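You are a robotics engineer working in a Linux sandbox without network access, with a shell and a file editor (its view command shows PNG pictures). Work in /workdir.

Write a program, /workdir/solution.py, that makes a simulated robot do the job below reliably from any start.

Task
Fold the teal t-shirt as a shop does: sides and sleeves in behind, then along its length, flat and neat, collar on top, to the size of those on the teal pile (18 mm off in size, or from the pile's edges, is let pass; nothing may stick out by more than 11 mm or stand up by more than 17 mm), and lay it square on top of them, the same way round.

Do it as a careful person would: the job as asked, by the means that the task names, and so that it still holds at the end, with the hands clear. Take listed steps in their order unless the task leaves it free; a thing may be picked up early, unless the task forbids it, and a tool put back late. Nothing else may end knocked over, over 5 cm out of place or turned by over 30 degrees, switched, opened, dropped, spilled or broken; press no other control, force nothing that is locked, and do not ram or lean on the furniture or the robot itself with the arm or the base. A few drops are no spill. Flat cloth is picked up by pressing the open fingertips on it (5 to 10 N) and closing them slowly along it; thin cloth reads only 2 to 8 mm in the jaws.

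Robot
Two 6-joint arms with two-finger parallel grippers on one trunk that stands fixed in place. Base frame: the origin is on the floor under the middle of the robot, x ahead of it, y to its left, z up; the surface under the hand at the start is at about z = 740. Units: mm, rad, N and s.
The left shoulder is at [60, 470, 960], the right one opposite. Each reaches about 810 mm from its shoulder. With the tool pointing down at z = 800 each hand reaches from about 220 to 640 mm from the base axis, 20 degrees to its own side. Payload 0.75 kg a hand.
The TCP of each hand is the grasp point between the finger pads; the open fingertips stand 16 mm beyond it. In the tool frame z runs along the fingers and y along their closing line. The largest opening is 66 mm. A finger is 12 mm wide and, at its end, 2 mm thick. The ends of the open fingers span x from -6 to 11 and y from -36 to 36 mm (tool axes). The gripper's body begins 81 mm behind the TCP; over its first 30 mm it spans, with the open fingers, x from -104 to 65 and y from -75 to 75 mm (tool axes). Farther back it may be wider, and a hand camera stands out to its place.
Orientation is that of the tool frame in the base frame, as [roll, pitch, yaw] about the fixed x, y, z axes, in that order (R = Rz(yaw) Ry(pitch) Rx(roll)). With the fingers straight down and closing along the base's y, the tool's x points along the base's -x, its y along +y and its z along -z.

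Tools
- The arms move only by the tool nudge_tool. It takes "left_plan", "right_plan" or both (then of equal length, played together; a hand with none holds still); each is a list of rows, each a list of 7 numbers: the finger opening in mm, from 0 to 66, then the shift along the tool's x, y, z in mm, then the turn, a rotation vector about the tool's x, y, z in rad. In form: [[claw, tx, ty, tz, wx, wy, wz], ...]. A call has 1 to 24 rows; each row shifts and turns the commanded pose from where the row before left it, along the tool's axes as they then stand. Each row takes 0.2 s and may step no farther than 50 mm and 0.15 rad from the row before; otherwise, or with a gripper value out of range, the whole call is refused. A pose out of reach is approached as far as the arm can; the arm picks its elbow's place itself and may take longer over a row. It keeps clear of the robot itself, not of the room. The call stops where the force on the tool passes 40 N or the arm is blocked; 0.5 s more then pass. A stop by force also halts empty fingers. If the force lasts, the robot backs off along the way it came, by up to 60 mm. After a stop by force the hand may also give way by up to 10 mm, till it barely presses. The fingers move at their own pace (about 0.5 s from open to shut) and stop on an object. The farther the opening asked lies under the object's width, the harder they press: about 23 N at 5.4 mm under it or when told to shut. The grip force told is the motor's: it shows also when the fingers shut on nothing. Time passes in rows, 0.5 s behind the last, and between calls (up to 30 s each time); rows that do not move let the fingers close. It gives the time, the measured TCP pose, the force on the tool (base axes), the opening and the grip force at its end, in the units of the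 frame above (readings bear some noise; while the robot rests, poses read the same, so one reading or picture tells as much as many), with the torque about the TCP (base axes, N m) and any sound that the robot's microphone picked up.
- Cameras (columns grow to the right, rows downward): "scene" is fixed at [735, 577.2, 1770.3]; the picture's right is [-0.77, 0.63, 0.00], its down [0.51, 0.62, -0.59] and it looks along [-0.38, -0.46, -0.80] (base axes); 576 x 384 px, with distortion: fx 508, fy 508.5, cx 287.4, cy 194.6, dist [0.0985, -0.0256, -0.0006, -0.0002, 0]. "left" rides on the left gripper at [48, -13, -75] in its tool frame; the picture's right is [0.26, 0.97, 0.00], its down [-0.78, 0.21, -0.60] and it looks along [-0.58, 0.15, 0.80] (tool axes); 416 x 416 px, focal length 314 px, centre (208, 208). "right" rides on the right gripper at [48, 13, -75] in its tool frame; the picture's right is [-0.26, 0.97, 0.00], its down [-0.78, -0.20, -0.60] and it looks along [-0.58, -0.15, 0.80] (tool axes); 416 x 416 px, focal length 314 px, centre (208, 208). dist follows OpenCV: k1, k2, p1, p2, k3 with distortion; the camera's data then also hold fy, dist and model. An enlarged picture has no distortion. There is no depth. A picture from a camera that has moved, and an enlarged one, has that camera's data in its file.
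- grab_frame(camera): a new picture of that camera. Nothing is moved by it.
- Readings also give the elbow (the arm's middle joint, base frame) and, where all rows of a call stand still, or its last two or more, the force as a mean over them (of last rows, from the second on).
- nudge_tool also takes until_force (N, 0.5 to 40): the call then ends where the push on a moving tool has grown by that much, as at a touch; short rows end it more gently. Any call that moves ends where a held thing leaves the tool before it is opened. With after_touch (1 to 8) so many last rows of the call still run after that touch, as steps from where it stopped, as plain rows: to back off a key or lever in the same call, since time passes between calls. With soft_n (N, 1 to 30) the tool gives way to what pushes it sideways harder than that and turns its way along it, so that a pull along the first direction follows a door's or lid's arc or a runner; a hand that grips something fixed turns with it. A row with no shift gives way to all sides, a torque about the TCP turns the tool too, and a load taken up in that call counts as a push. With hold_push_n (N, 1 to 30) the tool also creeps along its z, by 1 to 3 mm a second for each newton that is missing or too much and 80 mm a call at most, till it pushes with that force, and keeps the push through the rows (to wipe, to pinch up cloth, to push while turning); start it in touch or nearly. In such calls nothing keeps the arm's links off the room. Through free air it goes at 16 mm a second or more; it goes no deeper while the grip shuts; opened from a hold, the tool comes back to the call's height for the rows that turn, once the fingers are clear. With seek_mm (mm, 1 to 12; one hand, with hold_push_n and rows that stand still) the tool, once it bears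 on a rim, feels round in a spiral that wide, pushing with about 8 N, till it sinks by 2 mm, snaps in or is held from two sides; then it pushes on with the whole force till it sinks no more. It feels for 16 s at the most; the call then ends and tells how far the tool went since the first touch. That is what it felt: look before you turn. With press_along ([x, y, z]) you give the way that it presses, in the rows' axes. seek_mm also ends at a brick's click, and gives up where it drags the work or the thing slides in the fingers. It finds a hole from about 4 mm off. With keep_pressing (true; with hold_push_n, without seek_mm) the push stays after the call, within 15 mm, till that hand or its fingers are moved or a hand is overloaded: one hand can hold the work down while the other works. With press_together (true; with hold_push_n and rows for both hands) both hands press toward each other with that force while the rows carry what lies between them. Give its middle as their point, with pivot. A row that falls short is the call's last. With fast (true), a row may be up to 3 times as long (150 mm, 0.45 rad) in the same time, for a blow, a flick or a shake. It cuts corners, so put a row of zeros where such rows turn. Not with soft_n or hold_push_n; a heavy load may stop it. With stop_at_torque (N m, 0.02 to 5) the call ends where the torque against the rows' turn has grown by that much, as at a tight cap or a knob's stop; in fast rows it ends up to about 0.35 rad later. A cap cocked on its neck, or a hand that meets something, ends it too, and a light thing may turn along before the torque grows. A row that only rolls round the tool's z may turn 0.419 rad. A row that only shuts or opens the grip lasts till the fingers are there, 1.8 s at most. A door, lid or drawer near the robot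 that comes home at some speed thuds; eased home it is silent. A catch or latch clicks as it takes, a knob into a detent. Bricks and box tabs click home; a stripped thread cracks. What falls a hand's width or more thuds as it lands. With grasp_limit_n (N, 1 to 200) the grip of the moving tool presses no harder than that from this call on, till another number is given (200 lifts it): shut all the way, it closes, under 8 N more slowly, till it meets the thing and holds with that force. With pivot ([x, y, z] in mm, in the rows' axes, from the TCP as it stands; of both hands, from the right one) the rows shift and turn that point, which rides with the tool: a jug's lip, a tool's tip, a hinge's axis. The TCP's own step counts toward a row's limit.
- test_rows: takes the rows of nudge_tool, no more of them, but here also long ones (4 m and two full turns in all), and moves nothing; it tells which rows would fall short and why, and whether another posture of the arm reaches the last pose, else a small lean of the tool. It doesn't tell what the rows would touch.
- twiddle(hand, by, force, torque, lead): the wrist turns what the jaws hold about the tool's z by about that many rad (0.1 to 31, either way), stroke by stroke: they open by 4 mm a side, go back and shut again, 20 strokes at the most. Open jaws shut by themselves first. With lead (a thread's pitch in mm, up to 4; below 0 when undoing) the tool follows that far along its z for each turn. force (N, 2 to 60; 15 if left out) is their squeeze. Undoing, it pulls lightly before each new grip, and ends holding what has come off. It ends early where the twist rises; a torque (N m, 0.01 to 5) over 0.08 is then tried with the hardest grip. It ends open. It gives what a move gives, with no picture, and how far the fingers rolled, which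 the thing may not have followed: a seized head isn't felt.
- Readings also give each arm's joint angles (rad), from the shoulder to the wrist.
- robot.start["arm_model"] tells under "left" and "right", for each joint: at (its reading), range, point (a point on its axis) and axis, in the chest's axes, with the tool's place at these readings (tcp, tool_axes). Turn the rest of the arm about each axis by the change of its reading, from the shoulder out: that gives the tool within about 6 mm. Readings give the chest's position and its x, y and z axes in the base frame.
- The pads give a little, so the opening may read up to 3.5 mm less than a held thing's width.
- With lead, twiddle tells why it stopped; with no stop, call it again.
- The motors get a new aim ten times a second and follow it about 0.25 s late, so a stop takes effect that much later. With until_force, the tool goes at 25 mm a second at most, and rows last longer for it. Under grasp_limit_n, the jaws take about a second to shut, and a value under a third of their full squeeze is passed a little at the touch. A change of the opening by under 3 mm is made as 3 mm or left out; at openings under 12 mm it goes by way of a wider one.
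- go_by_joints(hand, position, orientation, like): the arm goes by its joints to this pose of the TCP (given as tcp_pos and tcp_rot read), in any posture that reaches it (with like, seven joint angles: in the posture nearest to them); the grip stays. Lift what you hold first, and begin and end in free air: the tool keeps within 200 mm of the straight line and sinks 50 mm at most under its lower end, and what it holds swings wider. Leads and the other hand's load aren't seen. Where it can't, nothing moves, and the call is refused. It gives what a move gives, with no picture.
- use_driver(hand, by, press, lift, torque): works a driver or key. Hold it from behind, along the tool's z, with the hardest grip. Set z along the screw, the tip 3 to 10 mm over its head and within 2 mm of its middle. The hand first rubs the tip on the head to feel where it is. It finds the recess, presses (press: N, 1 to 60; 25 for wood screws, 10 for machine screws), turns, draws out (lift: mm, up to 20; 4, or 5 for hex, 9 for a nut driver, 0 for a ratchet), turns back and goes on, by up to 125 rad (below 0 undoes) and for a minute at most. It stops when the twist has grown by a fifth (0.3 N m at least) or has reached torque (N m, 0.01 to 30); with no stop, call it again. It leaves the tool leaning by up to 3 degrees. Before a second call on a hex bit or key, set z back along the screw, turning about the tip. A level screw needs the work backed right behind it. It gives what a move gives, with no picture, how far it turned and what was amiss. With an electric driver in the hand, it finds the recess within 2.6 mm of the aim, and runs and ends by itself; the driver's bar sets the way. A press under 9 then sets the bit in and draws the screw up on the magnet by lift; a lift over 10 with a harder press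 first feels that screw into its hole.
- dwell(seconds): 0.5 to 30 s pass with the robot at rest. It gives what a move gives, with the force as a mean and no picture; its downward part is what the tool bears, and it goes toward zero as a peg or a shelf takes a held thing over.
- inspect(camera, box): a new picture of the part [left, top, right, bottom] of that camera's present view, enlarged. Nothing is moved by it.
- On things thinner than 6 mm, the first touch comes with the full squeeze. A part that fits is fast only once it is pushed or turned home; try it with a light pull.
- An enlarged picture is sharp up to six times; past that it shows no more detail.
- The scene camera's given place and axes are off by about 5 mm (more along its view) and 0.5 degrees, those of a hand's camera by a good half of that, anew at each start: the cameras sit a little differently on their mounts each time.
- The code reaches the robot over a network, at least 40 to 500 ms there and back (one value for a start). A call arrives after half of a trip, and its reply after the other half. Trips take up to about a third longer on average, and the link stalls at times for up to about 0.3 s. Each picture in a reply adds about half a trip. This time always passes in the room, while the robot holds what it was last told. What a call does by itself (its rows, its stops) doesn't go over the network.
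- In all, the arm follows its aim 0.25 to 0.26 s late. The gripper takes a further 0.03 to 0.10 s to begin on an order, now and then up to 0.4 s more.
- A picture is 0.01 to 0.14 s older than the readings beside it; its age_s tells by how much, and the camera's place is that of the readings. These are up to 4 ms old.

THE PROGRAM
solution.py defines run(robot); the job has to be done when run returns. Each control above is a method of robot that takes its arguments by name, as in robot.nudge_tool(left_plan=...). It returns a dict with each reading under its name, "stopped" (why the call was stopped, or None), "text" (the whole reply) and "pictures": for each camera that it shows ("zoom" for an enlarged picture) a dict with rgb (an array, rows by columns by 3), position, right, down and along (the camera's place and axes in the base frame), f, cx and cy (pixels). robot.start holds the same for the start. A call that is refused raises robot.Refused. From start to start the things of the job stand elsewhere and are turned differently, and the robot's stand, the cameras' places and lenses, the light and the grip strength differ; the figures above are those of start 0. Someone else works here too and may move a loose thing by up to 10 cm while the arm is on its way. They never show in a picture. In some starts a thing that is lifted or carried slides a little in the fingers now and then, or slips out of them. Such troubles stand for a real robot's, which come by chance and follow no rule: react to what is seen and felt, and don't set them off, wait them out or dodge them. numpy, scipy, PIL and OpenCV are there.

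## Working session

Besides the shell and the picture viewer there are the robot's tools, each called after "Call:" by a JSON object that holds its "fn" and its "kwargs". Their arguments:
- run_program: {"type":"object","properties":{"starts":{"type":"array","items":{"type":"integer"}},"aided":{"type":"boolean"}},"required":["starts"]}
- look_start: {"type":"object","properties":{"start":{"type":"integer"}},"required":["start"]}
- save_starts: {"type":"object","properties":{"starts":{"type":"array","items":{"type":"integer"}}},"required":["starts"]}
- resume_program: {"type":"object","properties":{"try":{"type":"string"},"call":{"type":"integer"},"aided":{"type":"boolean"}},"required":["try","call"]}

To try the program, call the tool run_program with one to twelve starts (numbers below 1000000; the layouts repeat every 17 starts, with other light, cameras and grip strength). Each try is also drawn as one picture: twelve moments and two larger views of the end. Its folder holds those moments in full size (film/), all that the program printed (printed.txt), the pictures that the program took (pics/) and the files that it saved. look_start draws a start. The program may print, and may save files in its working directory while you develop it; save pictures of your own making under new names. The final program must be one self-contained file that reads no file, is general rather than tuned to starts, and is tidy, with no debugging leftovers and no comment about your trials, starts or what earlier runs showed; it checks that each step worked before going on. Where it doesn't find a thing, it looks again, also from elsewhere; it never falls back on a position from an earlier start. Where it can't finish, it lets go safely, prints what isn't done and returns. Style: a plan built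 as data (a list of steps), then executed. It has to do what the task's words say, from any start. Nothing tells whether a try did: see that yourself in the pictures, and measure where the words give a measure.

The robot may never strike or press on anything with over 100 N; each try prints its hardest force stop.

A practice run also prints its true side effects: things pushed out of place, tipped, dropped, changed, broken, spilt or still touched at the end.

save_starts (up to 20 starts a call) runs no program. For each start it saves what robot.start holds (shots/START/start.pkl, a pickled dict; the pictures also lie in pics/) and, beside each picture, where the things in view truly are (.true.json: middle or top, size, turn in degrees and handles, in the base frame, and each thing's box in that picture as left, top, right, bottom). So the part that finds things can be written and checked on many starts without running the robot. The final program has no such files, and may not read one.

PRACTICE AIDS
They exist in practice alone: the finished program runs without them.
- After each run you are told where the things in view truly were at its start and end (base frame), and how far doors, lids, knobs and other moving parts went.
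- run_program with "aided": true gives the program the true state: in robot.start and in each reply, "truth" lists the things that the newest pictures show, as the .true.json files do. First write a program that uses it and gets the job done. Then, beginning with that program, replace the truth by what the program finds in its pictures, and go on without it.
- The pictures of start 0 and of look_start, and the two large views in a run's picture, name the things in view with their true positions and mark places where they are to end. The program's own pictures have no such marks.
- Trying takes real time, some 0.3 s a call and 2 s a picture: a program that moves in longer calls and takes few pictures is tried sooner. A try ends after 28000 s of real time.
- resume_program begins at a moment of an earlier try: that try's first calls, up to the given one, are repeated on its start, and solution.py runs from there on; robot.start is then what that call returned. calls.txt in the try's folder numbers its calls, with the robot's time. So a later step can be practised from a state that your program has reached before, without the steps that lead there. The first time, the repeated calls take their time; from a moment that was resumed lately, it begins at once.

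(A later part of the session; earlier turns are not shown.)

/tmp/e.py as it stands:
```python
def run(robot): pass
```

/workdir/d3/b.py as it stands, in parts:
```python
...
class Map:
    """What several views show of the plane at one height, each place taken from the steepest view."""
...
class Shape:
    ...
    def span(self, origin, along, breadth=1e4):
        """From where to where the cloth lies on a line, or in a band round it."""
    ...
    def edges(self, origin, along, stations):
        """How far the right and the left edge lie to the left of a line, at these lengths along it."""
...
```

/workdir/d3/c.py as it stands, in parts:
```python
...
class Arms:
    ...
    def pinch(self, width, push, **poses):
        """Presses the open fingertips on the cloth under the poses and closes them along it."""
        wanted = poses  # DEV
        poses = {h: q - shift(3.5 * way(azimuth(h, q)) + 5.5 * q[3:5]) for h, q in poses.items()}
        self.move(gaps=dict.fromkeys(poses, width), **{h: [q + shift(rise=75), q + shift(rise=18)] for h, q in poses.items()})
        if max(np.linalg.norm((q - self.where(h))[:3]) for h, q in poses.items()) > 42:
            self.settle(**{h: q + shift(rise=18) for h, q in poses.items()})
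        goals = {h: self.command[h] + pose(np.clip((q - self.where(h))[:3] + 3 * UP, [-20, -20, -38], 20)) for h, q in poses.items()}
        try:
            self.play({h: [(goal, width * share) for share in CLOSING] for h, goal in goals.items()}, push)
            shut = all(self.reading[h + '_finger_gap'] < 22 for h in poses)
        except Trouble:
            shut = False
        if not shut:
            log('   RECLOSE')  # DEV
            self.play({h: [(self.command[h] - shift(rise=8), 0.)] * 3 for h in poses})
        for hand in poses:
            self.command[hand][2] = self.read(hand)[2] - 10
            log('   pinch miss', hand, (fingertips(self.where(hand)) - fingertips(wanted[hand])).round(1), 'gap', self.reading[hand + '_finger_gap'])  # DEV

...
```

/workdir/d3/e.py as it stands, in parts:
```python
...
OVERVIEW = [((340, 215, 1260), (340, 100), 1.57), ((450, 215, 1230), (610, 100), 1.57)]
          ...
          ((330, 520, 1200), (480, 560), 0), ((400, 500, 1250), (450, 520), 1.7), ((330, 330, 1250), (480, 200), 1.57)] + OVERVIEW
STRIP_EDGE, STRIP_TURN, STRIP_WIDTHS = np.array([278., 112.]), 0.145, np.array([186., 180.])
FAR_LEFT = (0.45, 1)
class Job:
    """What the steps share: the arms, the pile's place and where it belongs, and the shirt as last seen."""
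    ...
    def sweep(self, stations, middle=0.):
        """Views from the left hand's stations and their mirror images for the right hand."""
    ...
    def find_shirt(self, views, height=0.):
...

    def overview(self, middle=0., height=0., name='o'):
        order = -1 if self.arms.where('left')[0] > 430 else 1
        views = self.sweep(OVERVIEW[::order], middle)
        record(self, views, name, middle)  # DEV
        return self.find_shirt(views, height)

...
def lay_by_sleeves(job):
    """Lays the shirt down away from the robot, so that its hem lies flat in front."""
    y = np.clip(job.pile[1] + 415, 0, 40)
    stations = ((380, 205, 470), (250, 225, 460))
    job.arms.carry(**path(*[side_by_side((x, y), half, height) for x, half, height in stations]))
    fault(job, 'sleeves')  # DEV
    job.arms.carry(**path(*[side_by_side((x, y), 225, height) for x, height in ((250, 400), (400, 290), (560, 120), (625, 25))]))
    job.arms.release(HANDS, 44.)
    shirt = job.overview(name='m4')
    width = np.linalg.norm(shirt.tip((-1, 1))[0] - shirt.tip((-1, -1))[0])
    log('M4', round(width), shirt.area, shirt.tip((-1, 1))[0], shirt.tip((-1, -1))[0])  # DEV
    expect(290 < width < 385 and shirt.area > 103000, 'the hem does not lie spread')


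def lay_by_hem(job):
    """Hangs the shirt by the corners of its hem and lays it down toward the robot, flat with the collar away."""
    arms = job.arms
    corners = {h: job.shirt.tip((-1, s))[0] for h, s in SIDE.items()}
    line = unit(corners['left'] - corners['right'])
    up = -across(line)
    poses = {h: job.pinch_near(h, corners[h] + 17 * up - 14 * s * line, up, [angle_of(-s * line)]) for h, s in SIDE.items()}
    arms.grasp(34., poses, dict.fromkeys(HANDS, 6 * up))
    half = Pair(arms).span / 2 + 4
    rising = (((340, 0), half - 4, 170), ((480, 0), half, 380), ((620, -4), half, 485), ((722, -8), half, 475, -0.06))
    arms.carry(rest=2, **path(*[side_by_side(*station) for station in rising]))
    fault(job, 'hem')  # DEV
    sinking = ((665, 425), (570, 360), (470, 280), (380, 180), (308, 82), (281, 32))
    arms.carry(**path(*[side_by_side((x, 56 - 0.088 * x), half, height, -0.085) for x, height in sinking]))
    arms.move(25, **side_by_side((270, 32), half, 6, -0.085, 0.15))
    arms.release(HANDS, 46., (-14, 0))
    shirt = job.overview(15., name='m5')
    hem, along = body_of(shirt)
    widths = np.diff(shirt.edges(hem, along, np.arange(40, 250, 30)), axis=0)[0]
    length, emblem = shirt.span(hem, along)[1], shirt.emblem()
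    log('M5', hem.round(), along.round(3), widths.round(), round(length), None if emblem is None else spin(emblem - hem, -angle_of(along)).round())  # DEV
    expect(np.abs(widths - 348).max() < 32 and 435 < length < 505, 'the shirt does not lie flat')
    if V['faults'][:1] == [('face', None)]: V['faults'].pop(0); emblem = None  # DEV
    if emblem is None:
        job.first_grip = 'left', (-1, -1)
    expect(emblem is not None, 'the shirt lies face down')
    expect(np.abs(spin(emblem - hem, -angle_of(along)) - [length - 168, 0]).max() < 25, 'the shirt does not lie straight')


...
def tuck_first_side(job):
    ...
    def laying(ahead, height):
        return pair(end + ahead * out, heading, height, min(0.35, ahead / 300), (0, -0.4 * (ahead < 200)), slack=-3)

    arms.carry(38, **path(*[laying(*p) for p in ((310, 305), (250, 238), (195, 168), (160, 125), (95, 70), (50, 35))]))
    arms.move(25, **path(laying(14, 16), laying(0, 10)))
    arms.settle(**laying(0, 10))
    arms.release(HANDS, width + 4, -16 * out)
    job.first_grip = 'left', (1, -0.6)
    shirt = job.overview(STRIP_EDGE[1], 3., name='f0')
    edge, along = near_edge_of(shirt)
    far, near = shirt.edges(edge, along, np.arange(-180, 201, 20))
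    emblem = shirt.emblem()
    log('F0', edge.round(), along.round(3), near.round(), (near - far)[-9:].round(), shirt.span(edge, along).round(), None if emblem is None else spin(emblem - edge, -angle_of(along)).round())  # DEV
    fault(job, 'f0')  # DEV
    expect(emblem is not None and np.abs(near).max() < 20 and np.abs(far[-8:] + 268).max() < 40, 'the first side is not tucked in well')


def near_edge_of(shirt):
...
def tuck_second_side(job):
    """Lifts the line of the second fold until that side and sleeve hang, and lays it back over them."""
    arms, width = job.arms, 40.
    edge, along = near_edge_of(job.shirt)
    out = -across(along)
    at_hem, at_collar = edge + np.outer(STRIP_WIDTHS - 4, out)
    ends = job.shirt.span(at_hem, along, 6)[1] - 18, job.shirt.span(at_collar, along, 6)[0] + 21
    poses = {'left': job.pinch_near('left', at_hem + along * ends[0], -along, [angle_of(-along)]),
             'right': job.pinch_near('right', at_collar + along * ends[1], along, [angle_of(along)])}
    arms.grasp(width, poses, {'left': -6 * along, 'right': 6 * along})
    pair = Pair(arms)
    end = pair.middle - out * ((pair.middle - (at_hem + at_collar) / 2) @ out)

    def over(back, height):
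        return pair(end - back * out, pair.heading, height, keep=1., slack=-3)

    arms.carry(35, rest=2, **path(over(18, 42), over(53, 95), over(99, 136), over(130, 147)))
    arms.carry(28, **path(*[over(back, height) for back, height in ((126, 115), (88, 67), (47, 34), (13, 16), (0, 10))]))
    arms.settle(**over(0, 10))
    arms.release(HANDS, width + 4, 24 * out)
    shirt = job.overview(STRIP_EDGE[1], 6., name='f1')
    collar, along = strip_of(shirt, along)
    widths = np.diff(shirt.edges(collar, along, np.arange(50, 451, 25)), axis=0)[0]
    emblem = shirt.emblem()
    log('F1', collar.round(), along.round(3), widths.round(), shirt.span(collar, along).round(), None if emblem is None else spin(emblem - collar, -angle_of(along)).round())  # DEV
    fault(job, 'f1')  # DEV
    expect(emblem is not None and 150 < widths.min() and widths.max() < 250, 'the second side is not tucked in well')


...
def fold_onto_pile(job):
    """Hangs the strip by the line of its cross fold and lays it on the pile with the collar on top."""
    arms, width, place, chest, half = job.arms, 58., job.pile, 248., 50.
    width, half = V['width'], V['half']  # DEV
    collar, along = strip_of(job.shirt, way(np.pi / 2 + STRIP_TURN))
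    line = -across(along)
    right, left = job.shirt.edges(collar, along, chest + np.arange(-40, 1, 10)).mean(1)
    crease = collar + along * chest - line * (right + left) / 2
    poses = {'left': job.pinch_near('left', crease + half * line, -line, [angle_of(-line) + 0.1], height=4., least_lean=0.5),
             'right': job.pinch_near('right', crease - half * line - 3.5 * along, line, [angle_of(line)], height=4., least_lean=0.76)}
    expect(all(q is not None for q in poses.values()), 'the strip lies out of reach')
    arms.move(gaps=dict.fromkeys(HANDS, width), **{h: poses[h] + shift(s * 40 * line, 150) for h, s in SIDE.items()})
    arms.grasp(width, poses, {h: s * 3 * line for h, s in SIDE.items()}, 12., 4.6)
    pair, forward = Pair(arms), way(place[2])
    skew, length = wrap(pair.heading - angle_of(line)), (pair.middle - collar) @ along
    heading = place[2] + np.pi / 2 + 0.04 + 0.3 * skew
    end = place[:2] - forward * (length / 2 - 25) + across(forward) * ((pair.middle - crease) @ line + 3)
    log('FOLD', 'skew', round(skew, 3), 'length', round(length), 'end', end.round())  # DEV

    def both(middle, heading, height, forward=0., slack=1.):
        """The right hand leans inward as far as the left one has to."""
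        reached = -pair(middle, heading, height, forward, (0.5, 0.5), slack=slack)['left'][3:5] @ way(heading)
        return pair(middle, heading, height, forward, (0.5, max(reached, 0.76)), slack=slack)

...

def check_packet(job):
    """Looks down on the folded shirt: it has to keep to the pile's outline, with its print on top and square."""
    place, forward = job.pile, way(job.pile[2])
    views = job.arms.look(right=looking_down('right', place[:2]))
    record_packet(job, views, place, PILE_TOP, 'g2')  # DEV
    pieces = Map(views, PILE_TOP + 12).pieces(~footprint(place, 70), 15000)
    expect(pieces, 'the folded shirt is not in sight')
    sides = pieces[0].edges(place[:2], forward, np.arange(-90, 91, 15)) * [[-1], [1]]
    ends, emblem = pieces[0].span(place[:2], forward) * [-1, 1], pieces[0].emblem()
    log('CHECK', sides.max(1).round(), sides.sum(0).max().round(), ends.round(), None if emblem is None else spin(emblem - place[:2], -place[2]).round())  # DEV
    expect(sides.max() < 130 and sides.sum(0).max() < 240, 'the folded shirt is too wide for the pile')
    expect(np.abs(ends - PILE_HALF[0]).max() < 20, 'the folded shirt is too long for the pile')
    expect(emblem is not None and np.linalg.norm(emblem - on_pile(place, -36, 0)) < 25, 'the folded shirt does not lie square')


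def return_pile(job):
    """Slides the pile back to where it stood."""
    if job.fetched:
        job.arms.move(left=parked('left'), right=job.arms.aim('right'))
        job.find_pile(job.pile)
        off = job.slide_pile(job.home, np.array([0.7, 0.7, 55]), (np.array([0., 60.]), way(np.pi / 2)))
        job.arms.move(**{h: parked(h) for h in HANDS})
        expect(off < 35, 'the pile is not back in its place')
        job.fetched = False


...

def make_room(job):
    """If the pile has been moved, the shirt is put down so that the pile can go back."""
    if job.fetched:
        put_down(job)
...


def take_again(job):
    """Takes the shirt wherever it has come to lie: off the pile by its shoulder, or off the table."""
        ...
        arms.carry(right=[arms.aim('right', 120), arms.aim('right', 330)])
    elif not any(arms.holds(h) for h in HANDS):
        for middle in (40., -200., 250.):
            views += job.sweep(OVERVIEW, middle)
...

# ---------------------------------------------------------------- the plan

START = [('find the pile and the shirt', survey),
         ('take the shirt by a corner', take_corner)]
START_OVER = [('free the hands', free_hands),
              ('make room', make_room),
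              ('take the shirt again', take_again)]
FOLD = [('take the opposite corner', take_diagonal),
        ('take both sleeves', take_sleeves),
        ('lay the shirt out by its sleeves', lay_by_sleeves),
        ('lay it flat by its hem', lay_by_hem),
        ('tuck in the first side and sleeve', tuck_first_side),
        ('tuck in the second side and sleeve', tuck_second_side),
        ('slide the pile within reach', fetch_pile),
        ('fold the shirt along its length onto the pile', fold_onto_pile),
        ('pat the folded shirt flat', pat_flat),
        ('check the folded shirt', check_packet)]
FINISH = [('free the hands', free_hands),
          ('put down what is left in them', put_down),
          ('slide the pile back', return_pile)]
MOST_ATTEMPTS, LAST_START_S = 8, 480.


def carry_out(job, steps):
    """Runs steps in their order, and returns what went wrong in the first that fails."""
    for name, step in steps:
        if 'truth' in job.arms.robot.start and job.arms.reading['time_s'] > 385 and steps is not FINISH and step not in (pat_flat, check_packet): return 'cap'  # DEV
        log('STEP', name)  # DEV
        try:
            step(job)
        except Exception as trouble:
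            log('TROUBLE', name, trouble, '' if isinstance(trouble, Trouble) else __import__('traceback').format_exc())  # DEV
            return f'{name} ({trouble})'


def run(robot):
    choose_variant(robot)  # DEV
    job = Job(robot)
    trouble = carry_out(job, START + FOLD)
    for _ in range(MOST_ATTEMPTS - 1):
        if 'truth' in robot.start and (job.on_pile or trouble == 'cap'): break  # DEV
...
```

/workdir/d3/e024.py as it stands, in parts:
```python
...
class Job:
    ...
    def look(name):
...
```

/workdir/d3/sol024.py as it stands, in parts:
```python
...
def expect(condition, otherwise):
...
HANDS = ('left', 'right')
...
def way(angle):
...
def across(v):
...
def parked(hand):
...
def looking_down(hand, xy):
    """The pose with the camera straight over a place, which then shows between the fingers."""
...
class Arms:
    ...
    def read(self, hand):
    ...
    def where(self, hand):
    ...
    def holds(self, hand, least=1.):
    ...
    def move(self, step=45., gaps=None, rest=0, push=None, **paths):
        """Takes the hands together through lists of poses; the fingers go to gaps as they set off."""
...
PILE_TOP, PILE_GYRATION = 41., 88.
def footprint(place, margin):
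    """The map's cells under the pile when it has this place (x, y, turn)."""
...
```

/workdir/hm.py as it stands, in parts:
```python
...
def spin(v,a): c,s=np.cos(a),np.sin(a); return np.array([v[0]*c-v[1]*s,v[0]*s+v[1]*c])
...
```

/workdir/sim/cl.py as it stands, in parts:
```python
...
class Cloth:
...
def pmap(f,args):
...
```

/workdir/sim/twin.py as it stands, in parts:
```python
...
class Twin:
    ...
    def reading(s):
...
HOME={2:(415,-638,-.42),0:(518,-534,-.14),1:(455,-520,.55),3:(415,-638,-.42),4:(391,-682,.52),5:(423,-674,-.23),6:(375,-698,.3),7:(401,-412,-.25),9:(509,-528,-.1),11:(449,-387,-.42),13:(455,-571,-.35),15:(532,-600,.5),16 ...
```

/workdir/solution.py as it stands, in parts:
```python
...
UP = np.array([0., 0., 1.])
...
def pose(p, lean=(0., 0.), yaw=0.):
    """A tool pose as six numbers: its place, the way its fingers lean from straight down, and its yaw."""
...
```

```bash
cd /workdir; mkdir -p d4; for f in a b c d e; do grep -v '# DEV$' d3/$f.py > d4/$f.py; done
python3 - <<'EOF'
p='/workdir/d4/e.py'; s=open(p).read()
def rep(a,b,n=1):
    global s
    assert s.count(a)==n,(a,s.count(a))
    s=s.replace(a,b)
rep("np.array([186., 180.])","np.array([188., 183.])")
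rep("""    def overview(self, middle=0., height=0., name='o'):
        order = -1 if self.arms.where('left')[0] > 430 else 1
        views = self.sweep(OVERVIEW[::order], middle)
        return self.find_shirt(views, height)
""","""    def overview(self, middle=0., height=0.):
        order = -1 if self.arms.where('left')[0] > 430 else 1
        return self.find_shirt(self.sweep(OVERVIEW[::order], middle), height)
""")
rep("job.overview(name='m4')","job.overview()")
rep(", name='m5'",""); rep(", name='f0'",""); rep(", name='f1'","")
rep("widths.max() < 250","widths.max() < 225")
rep("job.arms, 58., job.pile, 248., 50.","job.arms, 60., job.pile, 248., 47.")
rep("crease - half * line - 3.5 * along, line","crease - half * line - along, line")
rep("(length / 2 - 25) + across(forward) * ((pair.middle - crease) @ line + 3)","(length / 2 - 26) + across(forward) * ((pair.middle - crease) @ line + 2)")
a=s.index("def check_packet(job):"); b=s.index("def return_pile(job):")
s=s[:a]+'''def check_packet(job):
    """Looks down on the folded shirt: it has to keep to the pile's outline, with its print on top and square.

    Once the pile has been slid back, its outline is known less well, for the shirt covers it.
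    """
    place, forward, leeway = job.pile, way(job.pile[2]), 0. if job.fetched else 12.
    views = job.arms.look(right=looking_down('right', place[:2]))
    pieces = Map(views, PILE_TOP + 12).pieces(~footprint(place, 70), 15000)
    expect(pieces, 'the folded shirt is not in sight')
    sides = pieces[0].edges(place[:2], forward, np.arange(-90, 91, 15)) * [[-1], [1]]
    width, length, emblem = sides.sum(0).max(), np.diff(pieces[0].span(place[:2], forward))[0], pieces[0].emblem()
    print(f'  it measures {width:.0f} by {length:.0f} mm')
    expect(sides.max() < 126 + leeway and width < 233 + leeway, 'the folded shirt is too wide for the pile')
    expect(230 - leeway < length < 262 + leeway, 'the folded shirt is not as long as the pile')
    expect(emblem is not None and np.abs(spin(emblem - place[:2], -place[2]) - [-38, 3]).max() < 18 + leeway,
           'the folded shirt does not lie square')


'''+s[b:]
rep("""        job.arms.move(**{h: parked(h) for h in HANDS})
        expect(off < 35""","""        expect(off < 35""")
a=s.index("def make_room(job):"); b=s.index("def take_again(job):")
s=s[:a]+s[b:]
rep("    elif not any(arms.holds(h) for h in HANDS):\n","    else:\n")
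a=s.index("# ---------------------------------------------------------------- the plan")
s=s[:a]+'''# ---------------------------------------------------------------- the plan

START = [('find the pile and the shirt', survey),
         ('take the shirt by a corner', take_corner)]
FOLD = [('take the opposite corner', take_diagonal),
        ('take both sleeves', take_sleeves),
        ('lay the shirt out by its sleeves', lay_by_sleeves),
        ('lay it flat by its hem', lay_by_hem),
        ('tuck in the first side and sleeve', tuck_first_side),
        ('tuck in the second side and sleeve', tuck_second_side),
        ('slide the pile within reach', fetch_pile),
        ('fold the shirt along its length onto the pile', fold_onto_pile),
        ('pat the folded shirt flat', pat_flat),
        ('check the folded shirt', check_packet),
        ('slide the pile back', return_pile),
        ('check the folded shirt again', check_packet)]
CLEAR_UP = [('free the hands', free_hands),
            ('put down what is left in them', put_down),
            ('leave the pile in its place', return_pile)]
START_OVER = CLEAR_UP + [('take the shirt again', take_again)]
FINISH = CLEAR_UP + [('move the hands clear', free_hands)]
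MOST_ATTEMPTS, LAST_START_S = 8, 720.


def carry_out(job, steps):
    """Runs steps in their order, and returns what went wrong in the first that fails."""
    for name, step in steps:
        print(f"{job.arms.reading['time_s']:.0f} s: {name}")
        try:
            step(job)
        except Exception as trouble:
            return f'{name} ({trouble})'


def run(robot):
    job = Job(robot)
    trouble = carry_out(job, START + FOLD)
    for _ in range(MOST_ATTEMPTS - 1):
        if trouble and job.pile is not None and job.arms.reading['time_s'] < LAST_START_S:
            print('Starting over after:', trouble)
            trouble = carry_out(job, START_OVER + FOLD)
    untidy = carry_out(job, FINISH) and carry_out(job, FINISH)
    for undone in filter(None, (trouble, untidy)):
        print('Not done:', undone)
'''
open(p,'w').write(s)
EOF
sed -n 1,140p d4/e.py; cat sim/twin.py; cat mock.py | head -60
```

```text
# ---------------------------------------------------------------- the steps

OVERVIEW = [((340, 215, 1260), (340, 100), 1.57), ((450, 215, 1230), (610, 100), 1.57)]
SURVEY = [((300, 250, 1250), (450, 200), -2.4), ((330, 300, 1150), (480, 250), 0), ((450, 250, 1050), (500, 300), 0),
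          ((330, 520, 1200), (480, 560), 0), ((400, 500, 1250), (450, 520), 1.7), ((330, 330, 1250), (480, 200), 1.57)] + OVERVIEW
STRIP_EDGE, STRIP_TURN, STRIP_WIDTHS = np.array([278., 112.]), 0.145, np.array([188., 183.])
FAR_LEFT = (0.45, 1)


class Job:
    """What the steps share: the arms, the pile's place and where it belongs, and the shirt as last seen."""

    def __init__(self, robot):
        self.arms = Arms(robot)
        self.pile = self.home = self.shirt = self.rims = None
        self.first_grip, self.by_corner = ('left', (0, 1)), True
        self.fetched = self.on_pile = False

    def sweep(self, stations, middle=0.):
        """Views from the left hand's stations and their mirror images for the right hand."""
        views = []
        for (x, y, z), (to_x, to_y), down in stations:
            views += self.arms.look(**{h: looking(h, [x, middle + s * y, z], [to_x, middle + s * to_y], s * down)
                                       for h, s in SIDE.items()})
        return views

    def find_shirt(self, views, height=0.):
        pieces = Map(views, height).pieces(footprint(self.pile, 18))
        expect(pieces, 'the shirt is not in sight')
        self.shirt = pieces[0]
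        return self.shirt

    def overview(self, middle=0., height=0.):
        order = -1 if self.arms.where('left')[0] > 430 else 1
        return self.find_shirt(self.sweep(OVERVIEW[::order], middle), height)

    def on_rim(self, q):
        tips = fingertips(q)[:2] + np.outer((-18, 0, 18), axes(q)[:2, 1])
        return self.rims[tuple(np.clip((tips - CORNER) / CELL + 0.5, 0, np.subtract(MAP_SHAPE, 1)).astype(int).T)].any()

    def pinch_near(self, hand, xy, inward, yaws, most_turn=0.5, **options):
        """A pinch at xy, or as little farther inward as reach and the card's rim call for; None if there is none."""
        poses = [pinch_pose(hand, xy + depth * inward, yaws, most_turn, **options) for depth in range(0, 43, 6)]
        return min((q for q in poses if q is not None), key=self.on_rim, default=None)

    def pinch_of_tip(self, hand, toward, depth):
        tip, out = self.shirt.tip(toward)
        yaws = sorted((angle_of(out), angle_of(-out)), key=lambda yaw: abs(wrap(yaw - azimuth(hand, tip))))
        return self.pinch_near(hand, tip - depth * out, -out, yaws, 1.3)

    def find_pile(self, near, turned=0.):
        """Looks down on the pile, again if it is not where it was expected; it may have turned less than meant."""
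        for _ in range(3):
            views = self.arms.look(right=looking_down('right', near[:2]))
            pieces = Map(views, PILE_TOP + (11 if self.on_pile else -5)).pieces(least=15000)
            expect(pieces, 'the pile is not in sight')
            turns = near[2] + np.arange(min(-turned, 0) - 0.3, max(-turned, 0) + 0.3, 0.025)
            self.pile, fit = fit_pile(np.any([piece.mask for piece in pieces], 0), near, turns, 7 * self.on_pile)
            if np.linalg.norm((self.pile - near)[:2]) < 45:
                break
            near, turned = self.pile, 0.
        expect(fit > 0.3, 'the pile is not in sight')
        return views

    def slide_pile(self, goal, weights, fence):
        for count in range(6):
            off = off_goal(self.pile, goal, weights)[0]
            if off < 15 + 2 * count:
                break
            push, cost = next_push(self.pile, goal, weights, fence)
            if off < 30 and cost > 1.5 * off - 8:
                break
            push_pile(self.arms, push)
            self.find_pile(push.places[-1, 0], push.places[-1, 0, 2] - self.pile[2])
        return off_goal(self.pile, goal, weights)[0]


def survey(job):
    """Calibrates the arms on the table's marks, and finds the pile and the shirt."""
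    views = []
    for middle in (0., -120., 120.):
        views += job.sweep(SURVEY if not views else SURVEY[3:], middle)
        agreeing = [job.arms.calibration.fit(views, reach) for reach in (70, 16)][-1]
        for piece in Map(views, PILE_TOP - 5).pieces():
            emblem = piece.emblem()
            if emblem is not None:
                place, size = piece.box(angle_of(piece.middle - emblem))
                if np.abs(size / 2 - PILE_HALF).max() < 22 and piece.area > 0.8 * size.prod():
                    job.pile = place
        if job.pile is not None and min(agreeing.values()) >= 40:
            break
    expect(job.pile is not None, 'the teal pile is not in sight')
    job.rims = Map(views).rims()
    job.find_shirt(views[-6:])


def take_tip(job, hand, toward, viewpoint, depth=20., seen=False):
    """Pinches the shirt where it reaches farthest that way, looking anew before each further try."""
    for extra in (0, 8, 16, 40):
        if extra or not seen:
            job.find_shirt(job.arms.look(**{hand: viewpoint}))
        q = job.pinch_of_tip(hand, toward, depth + extra)
        if q is not None:
            job.arms.pinch(44., 7., **{hand: q})
            if job.arms.holds(hand, 1.5):
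                return
            job.arms.release([hand], OPEN)
    raise Trouble('the fingers did not get a corner of the shirt')


def take_corner(job):
    """A hand takes the shirt by an outer point."""
    grips = [job.first_grip] + [(h, (x, s * y)) for h, s in SIDE.items() for x, y in ((0, 1), (-1, 1), (-1, 0))]
    hand, toward = next((grip for grip in grips if job.pinch_of_tip(*grip, 20.) is not None), (None, None))
    expect(hand, 'the shirt lies out of reach')
    job.by_corner &= (hand, toward) == job.first_grip
    job.first_grip = 'left', FAR_LEFT
    s, tip = SIDE[hand], job.shirt.tip(toward)[0]
    viewpoint = looking(hand, [max(tip[0] - 60, 270), tip[1] + s * 50, 1020], tip)
    job.arms.move(**{hand: viewpoint, OTHER[hand]: looking(OTHER[hand], [380, -s * 330, 1100], [420, -s * 100])})
    take_tip(job, hand, toward, viewpoint)


def take_diagonal(job):
    """Hung by one point and trailed aside, the shirt ends in its farthest corner, which the other hand takes.

    The hands take turns until the shirt has trailed at its full length from such a corner.
    """
    arms, by_corner = job.arms, job.by_corner
    holder, job.by_corner = max(HANDS, key=arms.held), False
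    for _ in range(5):
        free, s = OTHER[holder], SIDE[holder]
        if arms.gap[free] == 0:
            arms.release([free], OPEN, rise=40)
        arms.carry(**{holder: [arms.aim(holder, 150) + shift([-20, -s * 40]), aloft(holder, [350, -s * 50, 1200]),
                               aloft(holder, [320, -s * 110, 1355])],
                      free: [looking(free, [380, -s * 380, 1100], [420, -s * 150])] * 3})
        viewpoint = looking(free, [360, -s * 130, 1080], [380, -s * 30])
        trail = ((320, -110, 1300), (340, 60, 1235), (380, 220, 1110), (400, 390, 960))
        arms.carry(**{holder: [aloft(holder, [x, s * y, z]) for x, y, z in trail],
"""mock robot with the surrogate cloth, rendered cameras and clearance checks"""
import sys,os; sys.path[:0]=['/workdir','/workdir/sim']
from cl import *
import solution as P, pickle
np.set_printoptions(suppress=True,precision=2,linewidth=200)
Z=np.array([0,0,740.]); FL=np.diag([-1.,1,-1])
def parts(h,gap):
    s=-1 if h=='left' else 1; g=gap/2
    d=dict(tips=[(x,y*(g+3),16) for x in(-6,11) for y in(-1,1)],fing=[(x*k,y*(g+3+19*k),16-76*k) for x in(-15,15) for y in(-1,1) for k in (.25,.5,1)],rail=[(x,y*max(55,g+42),z) for x in(-20,20) for y in(-1,0,1) for z in(-81,-111)],
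      brk=[(x,y*35,z) for x in (-104,-60) for y in(-1,0,1) for z in(-81,-111)],cam=[(x,13*s+y*22,z) for x,z in((65,-70),(75,-100),(40,-65)) for y in(-1,1)],wrist=[(x*35,y*35,z) for x in(-1,1) for y in(-1,1) for z in(-150,-200)])
    return np.vstack(list(d.values())).astype(float),sum([[k]*len(v) for k,v in d.items()],[])
class Twin:
    class Refused(Exception): pass
    def __init__(s,cloth,pile,seed=0):
        s.start=pickle.load(open('/workdir/shots/0/start.pkl','rb')); s.c=cloth; s.pile=np.array(pile,float); s.t=0; s.seen=set(); s.j={}; s.out=[]; s.rng=np.random.default_rng(seed)
        s.p={h:(np.array(s.start[h+'_tcp_pos'],float),Rot.from_euler('xyz',s.start[h+'_tcp_rot']).as_matrix()) for h in P.HANDS}; s.g={'left':66,'right':66}; s.floor={h:0 for h in P.HANDS}
    def say(s,key,*a):
        key=(key,int(s.t/6))
        if key not in s.seen: s.seen.add(key); s.out.append(' '.join(map(str,('  t',round(s.t),*key[0],*a))))
    def real(s,h):
        p,R=s.p[h]; low=(p+16*R[:,2])[2]-740; return p+[0,0,max(0,2-low)],R
    def reading(s):
        r={'time_s':round(s.t,1),'stopped':None,'text':'','pictures':{}}
        for h in s.p:
            p,R=s.real(h); r[h+'_tcp_pos']=list(p); r[h+'_tcp_rot']=list(Rot.from_matrix(R).as_euler('xyz')); r[h+'_ft_force']=[0,0,0]; r[h+'_finger_gap']=max((2.7 if len(s.c.grips[h]['idx'])<5 else 6.5) if h in s.c.grips else 0,s.g[h])
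        return r
    def tip(s,h): p,R=s.real(h); return p+16*R[:,2]-Z,R@FL
    def check(s):
        pts={}
        for h in s.p:
            p,R=s.real(h); q=P.pose_of(h,p,R); j=P.joints(h,q); L,names=parts(h,s.g[h]); X=pts[h]=p+L@R.T
            if j is None or j[2]<0.3 or j[1]>1.2217 or abs(j[5])>3.05 or j[4]>2.19 or abs(j[3])>3.05: s.say(('UNREACH',h),q.round(2),None if j is None else j.round(2))
            elif h in s.j and np.abs(j-s.j[h]).max()>0.5: s.say(('JUMP',h),q.round(2),s.j[h].round(2),j.round(2))
            if j is not None: s.j[h]=j
            d=np.hypot(np.maximum(X[:,0]-170,0),np.maximum(X[:,2]-830,0))
            if d.min()<12: s.say(('BEAM',h,names[d.argmin()]),round(d.min()),q.round(2))
            k=16+X[16:,2].argmin()
            if X[k,2]<750: s.say(('TABLE',h,names[k]),round(X[k,2]),q.round(2))
            loc=P.spin(X[:,:2]-s.pile[:2],-s.pile[2]); ins=(np.abs(loc)<[125,110]).all(1)&(X[:,2]<785)
            if ins.any() and not s.pushing: s.say(('PILE',h,names[np.flatnonzero(ins)[0]]),q.round(2))
        D=np.linalg.norm(pts['left'][:,None]-pts['right'],axis=2)
        if D.min()<35: i,k=np.unravel_index(D.argmin(),D.shape); s.say(('HANDS',names[i],names[k]),round(D.min()))
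    pushing=False
    def nudge_tool(s,left_plan=None,right_plan=None,**kw):
        plans={h:p for h,p in (('left',left_plan),('right',right_plan)) if p is not None}; n=len(next(iter(plans.values()))); c=s.c; w0=dict(s.g); assert 1<=n<=24
        for k in range(n):
            for h,pl in plans.items():
                r=pl[k]; assert len(pl)==n and np.linalg.norm(r[1:4])<=50 and np.linalg.norm(r[4:])<=0.15 and 0<=r[0]<=66,r
                p,R=s.p[h]; s.p[h]=(p+R@r[1:4],R@Rot.from_rotvec(r[4:]).as_matrix()); s.g[h]=r[0]
                if r[0]>14 and h in c.grips: c.drop(h,sec=.3)
            s.t+=.2; s.check()
            if c.grips and 'hold_push_n' not in kw: c.go(.2,**{h:s.tip(h) for h in c.grips})
        if 'hold_push_n' in kw and all(pl[-1][0]==0 for pl in plans.values()):
            s.t+=5
            for h in plans:
                p,R=s.tip(h); e=s.rng.normal(0,s.noise,2)
                try: c.grab(h,p[:2]+e,R,w0[h],1 if w0[h]<46 else 2); c.grips[h]['p']=np.array([*p[:2],c.grips[h]['p'][2]])
                except Exception as e: s.say(('EMPTY',h),p)
            c.go(.3)
        elif c.grips or s.had: c.go(.4)
        s.had=bool(c.grips); s.t+=.7; return s.reading()
    had=False; noise=0.
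    def render(s,eye,C,f,size):
        im=np.full((size[1],size[0],3),(150,105,70),'u1'); x=s.c.x+Z; T=s.c.T
        def px(X): d=(X-eye)@C; return np.round((d[:,:2]/np.maximum(d[:,2:],5)*f+np.array(size)/2-.5)*16).astype('i4')
        B=s.pile[:2]+P.spin(np.array([[1,1],[1,-1],[-1,-1],[-1,1]])*[119.,105],s.pile[2]); V=np.array([[*b,z] for z in (750,776) for b in B])
        if (((V-eye)@C)[:,2]>50).all(): cv2.fillConvexPoly(im,cv2.convexHull(px(V)),(70,135,110),cv2.LINE_AA,4)
        N=np.cross(x[T[:,1]]-x[T[:,0]],x[T[:,2]]-x[T[:,0]]); N/=np.linalg.norm(N,axis=1)[:,None]; U=px(x); M=x[T].mean(1); near=((M-eye)*N).sum(1)
        for k in np.argsort(M[:,2]):
            cv2.fillConvexPoly(im,U[T[k]],tuple(float(v) for v in (np.array([80,150,120.]) if near[k]<0 else np.array([85,140,118.]))*(.5+.55*abs(N[k]@[.3,.3,.9]))),cv2.LINE_8,4)
            if np.linalg.norm(s.c.P[T[k]].mean(0)-[310,0])<42 and near[k]<0: cv2.fillConvexPoly(im,U[T[k]],(240,230,170),cv2.LINE_8,4)
        return im
    def truth(s): return [dict(name='teal t-shirt',centre=[0,0,0],own_corners=[list(s.c.pt(p)+Z) for p in ((0,175),(0,-175),(358,-272),(358,272))],neck=list(s.c.pt((465,0))+Z),top_z=round(s.c.x[:,2].max()+740))]
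    def inspect(s,camera,box):
        s.c.snap('',35,215,size=300,scale=.55); return {'pictures':{'zoom':{'rgb':s.c.frames[-1][...,::-1]}},'truth':s.truth()}
    def grab_frame(s,camera):
        if camera=='scene': return {'truth':s.truth(),'pictures':{'scene':{'rgb':np.zeros((384,576,3),'u1')}}}
        p,R=s.real(camera); c,A=P.CAMERA[camera]; u,_,v=np.linalg.svd(A); C=R@u@v; s.t+=.3
        return {'pictures':{camera:dict(rgb=s.render(p+R@c,C,314.5,(416,416)),position=p+R@c,right=C[:,0],down=C[:,1],along=C[:,2],f=314.5,cx=208,cy=208)}}
HOME={2:(415,-638,-.42),0:(518,-534,-.14),1:(455,-520,.55),3:(415,-638,-.42),4:(391,-682,.52),5:(423,-674,-.23),6:(375,-698,.3),7:(401,-412,-.25),9:(509,-528,-.1),11:(449,-387,-.42),13:(455,-571,-.35),15:(532,-600,.5),16:(495,-508,.54)}
"""kinematic dry run: checks row limits and reach"""
import sys, pickle, numpy as np, importlib, os
from scipy.spatial.transform import Rotation as Rot
np.set_printoptions(suppress=True,precision=2,linewidth=200)
class Mock:
    class Refused(Exception): pass
    def __init__(s,start,sol,truths):
        s.start=pickle.load(open(f'/workdir/shots/{start}/start.pkl','rb')); s.sol=sol; s.truths=truths; s.t=0
        import json,glob
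        tr=[]
        for f in glob.glob(f'/workdir/shots/{start}/pics/*.true.json'):
            j=json.load(open(f)); tr+= j if isinstance(j,list) else j.get('things',[])
        s.start['truth']=tr
        s.p={h:(np.array(s.start[h+'_tcp_pos'],float),Rot.from_euler('xyz',s.start[h+'_tcp_rot']).as_matrix()) for h in ('left','right')}; s.g={'left':66,'right':66}; s.j={}
    def reading(s):
        r={'time_s':round(s.t,1),'stopped':None,'text':'','pictures':{}}
        for h,(p,R) in s.p.items():
            r[h+'_tcp_pos']=list(p); r[h+'_tcp_rot']=list(Rot.from_matrix(R).as_euler('xyz')); r[h+'_ft_force']=[0,0,0]; r[h+'_finger_gap']=max(2.7,s.g[h])
        return r
    def nudge_tool(s,left_plan=None,right_plan=None,**kw):
        for h,pl in (('left',left_plan),('right',right_plan)):
            if pl is None: continue
            assert 1<=len(pl)<=24; n=len(pl)
            for r in pl:
                assert np.linalg.norm(r[1:4])<=50 and np.linalg.norm(r[4:])<=0.15 and 0<=r[0]<=66,r
                p,R=s.p[h]; s.p[h]=(p+R@r[1:4],R@Rot.from_rotvec(r[4:]).as_matrix()); s.g[h]=r[0]
                q=s.sol.pose_of(h,*s.p[h]); j=s.sol.joints(h,q)
                if j is None or j[2]<0.3 or j[1]>1.2217 or abs(j[5])>3.05 or j[4]>2.19 or abs(j[3])>3.05: print('  UNREACH t',round(s.t,1),h,q.round(2),None if j is None else j.round(2))
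                elif h in s.j and np.abs(j-s.j[h]).max()>0.5: print('  JUMP t',round(s.t,1),h,q.round(2),s.j[h].round(2),j.round(2))
                if j is not None: s.j[h]=j
        s.t+=0.2*n+0.7; r=s.reading()
        if 'hold_push_n' in kw:
            h='left' if left_plan else 'right'; s.p[h]=(s.p[h][0]-[0,0,10],s.p[h][1])
        return r
    def inspect(s,camera,box): return {'pictures':{'zoom':{'rgb':np.zeros((9,9,3),'u1')}}}
    def grab_frame(s,camera):
        if camera=='scene': return {'truth':[dict(name='teal t-shirt',centre=[0,0,0])],'pictures':{'scene':{'rgb':np.zeros((384,576,3),'u1')}}}
        p,R=s.p[camera]; c,A=s.sol.CAMERA[camera]; u,_,v=np.linalg.svd(A); C=R@u@v
        return {'pictures':{camera:dict(rgb=np.zeros((416,416,3),'u1')+100,position=p+R@c,right=C[:,0],down=C[:,1],along=C[:,2],f=314.5,cx=208,cy=208)}}
```

```bash
cd /workdir; python3 - <<'EOF'
p='/workdir/d4/e.py'; s=open(p).read()
a="        expect(fit > 0.3, 'the pile is not in sight')\n        return views\n"
assert a in s
s=s.replace(a,"        expect(fit > 0.3, 'the pile is not in sight')\n")
open(p,'w').write(s)
EOF
cat > m4.sh <<'EOF'
#!/bin/bash
cd /workdir; ./mk.sh d4/a.py d4/b.py d4/c.py d4/d.py d4/e.py
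EOF
chmod +x m4.sh; ./m4.sh; wc -l solution.py; grep -n 'DEV\|log(\|truth\|V\[' solution.py
cat > lint.py <<'EOF'
"""names that are used but never bound, and bound but never used"""
import ast,builtins,symtable,sys,re
src=open('/workdir/solution.py').read(); top=symtable.symtable(src,'s','exec'); G={s.get_name() for s in top.get_symbols() if s.is_assigned() or s.is_imported() or s.is_namespace()}
def walk(t):
    for s in t.get_symbols():
        if s.is_global() and s.get_name() not in G and not hasattr(builtins,s.get_name()): print('UNDEFINED',t.get_name(),s.get_name())
    for c in t.get_children(): walk(c)
walk(top)
tree=ast.parse(src)
for n in G:
    if len(re.findall(r'\b'+n+r'\b',src))<2: print('UNUSED global',n)
for f in ast.walk(tree):
    if isinstance(f,ast.FunctionDef):
        st={n.id for n in ast.walk(f) if isinstance(n,ast.Name) and isinstance(n.ctx,ast.Store)}|{a.arg for a in f.args.args}
        ld={n.id for n in ast.walk(f) if isinstance(n,ast.Name) and isinstance(n.ctx,ast.Load)}
        for n in st-ld-{'_','self'}: print('UNUSED',f.name,n)
        if len(re.findall(r'\b'+f.name+r'\b',src))<2 and not f.name.startswith('__'): print('UNUSED def',f.name)
for i,l in enumerate(src.split('\n')):
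    if len(l)>132: print('LONG',i+1,len(l))
EOF
python3 lint.py
cat > sim/w6.py <<'EOF'
from twin import *
import traceback
def job(n):
    c=Cloth(lb=13); c.x[:,0]+=290; r=Twin(c,HOME.get(n,HOME[0])); j=P.Job(r); j.pile=r.pile.copy(); j.rims=np.zeros(P.MAP_SHAPE,bool)
    def pushed(arms,push):
        r.pushing=True; c.box=None; old=r.pile.copy(); PUSH(arms,push); r.pile=push.places[-1,0]+r.rng.normal(0,1,3)*[5,5,.03]; r.pushing=False
        if j.on_pile: c.x[:,:2]=r.pile[:2]+P.spin(c.x[:,:2]-old[:2],r.pile[2]-old[2])
        if r.pile[1]>-320: c.box=(np.array([*r.pile[:2],0]),np.array([122,107,41.]),12,r.pile[2])
    P.push_pile=pushed
    j.overview()
    def go(steps):
        for name,step in steps:
            try: step(j); r.out.append(f'{step.__name__} {r.t:.0f}')
            except P.Trouble as e: r.out.append(f'TROUBLE {name} {e}')
            except Exception as e: r.out.append(traceback.format_exc()[-700:]); return
    j.by_corner=False; go(P.FOLD[3:])
    if n%2==0: go(P.START_OVER+P.FOLD[:1]); go(P.START_OVER+P.FOLD[:1]); r.out.append(str(P.carry_out(j,P.FINISH)))
    else: r.out.append(str(P.carry_out(j,P.FINISH)))
    print(n,'\n'.join(r.out),flush=True)
PUSH=P.push_pile
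pmap(job,[int(v) for v in sys.argv[1].split(',')])
EOF
cd sim; time python3 w6.py 0,3
```

```text
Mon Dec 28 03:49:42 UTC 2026
1227 solution.py
261:        logs = np.log(blurred(np.asarray(picture['rgb']), 0.7) + 4)
UNUSED global run
UNUSED def run
LONG 593 133
LONG 1005 136
  it measures 222 by 241 mm
  it measures 222 by 237 mm
242 s: free the hands
250 s: put down what is left in them
250 s: leave the pile in its place
250 s: move the hands clear
3 lay_by_hem 43
tuck_first_side 78
tuck_second_side 109
fetch_pile 146
  t 162 HANDS brk brk 30
  t 162 HANDS brk brk 22
fold_onto_pile 179
pat_flat 191
check_packet 196
return_pile 241
check_packet 242
None
  it measures 224 by 240 mm
  it measures 221 by 235 mm
602 s: free the hands
606 s: put down what is left in them
617 s: leave the pile in its place
617 s: move the hands clear
0 lay_by_hem 43
tuck_first_side 78
tuck_second_side 109
fetch_pile 166
  t 182 HANDS brk brk 30
fold_onto_pile 199
pat_flat 212
check_packet 217
return_pile 251
check_packet 252
free_hands 259
put_down 259
return_pile 259
take_again 271
take_diagonal 403
free_hands 407
put_down 418
return_pile 418
take_again 439
take_diagonal 602
None
real	1m54.503s
user	2m16.590s
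sys	0m0.422s
```

```bash
cd /workdir; sed -n '593p;1005p' solution.py; python3 - <<'EOF'
p='/workdir/d4/c.py'; s=open(p).read()
a="        goals = {h: self.command[h] + pose(np.clip((q - self.where(h))[:3] + 3 * UP, [-20, -20, -38], 20)) for h, q in poses.items()}\n"
assert a in s
s=s.replace(a,"        goals = {h: self.command[h] + pose(np.clip((q - self.where(h))[:3] + 3 * UP, [-20, -20, -38], 20))\n                 for h, q in poses.items()}\n")
open(p,'w').write(s)
p='/workdir/d4/e.py'; s=open(p).read()
a="    expect(emblem is not None and np.abs(near).max() < 20 and np.abs(far[-8:] + 268).max() < 40, 'the first side is not tucked in well')\n"
assert a in s
s=s.replace(a,"    expect(emblem is not None and np.abs(near).max() < 20 and np.abs(far[-8:] + 268).max() < 40,\n           'the first side is not tucked in well')\n")
open(p,'w').write(s)
EOF
./m4.sh; python3 lint.py; cp solution.py d4/sol026.py; md5sum solution.py
```

```text
        goals = {h: self.command[h] + pose(np.clip((q - self.where(h))[:3] + 3 * UP, [-20, -20, -38], 20)) for h, q in poses.items()}
    expect(emblem is not None and np.abs(near).max() < 20 and np.abs(far[-8:] + 268).max() < 40, 'the first side is not tucked in well')
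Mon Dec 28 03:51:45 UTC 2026
UNUSED global run
UNUSED def run
21384d9d3df3a16bc2c83ccb31c85c98  solution.py
```

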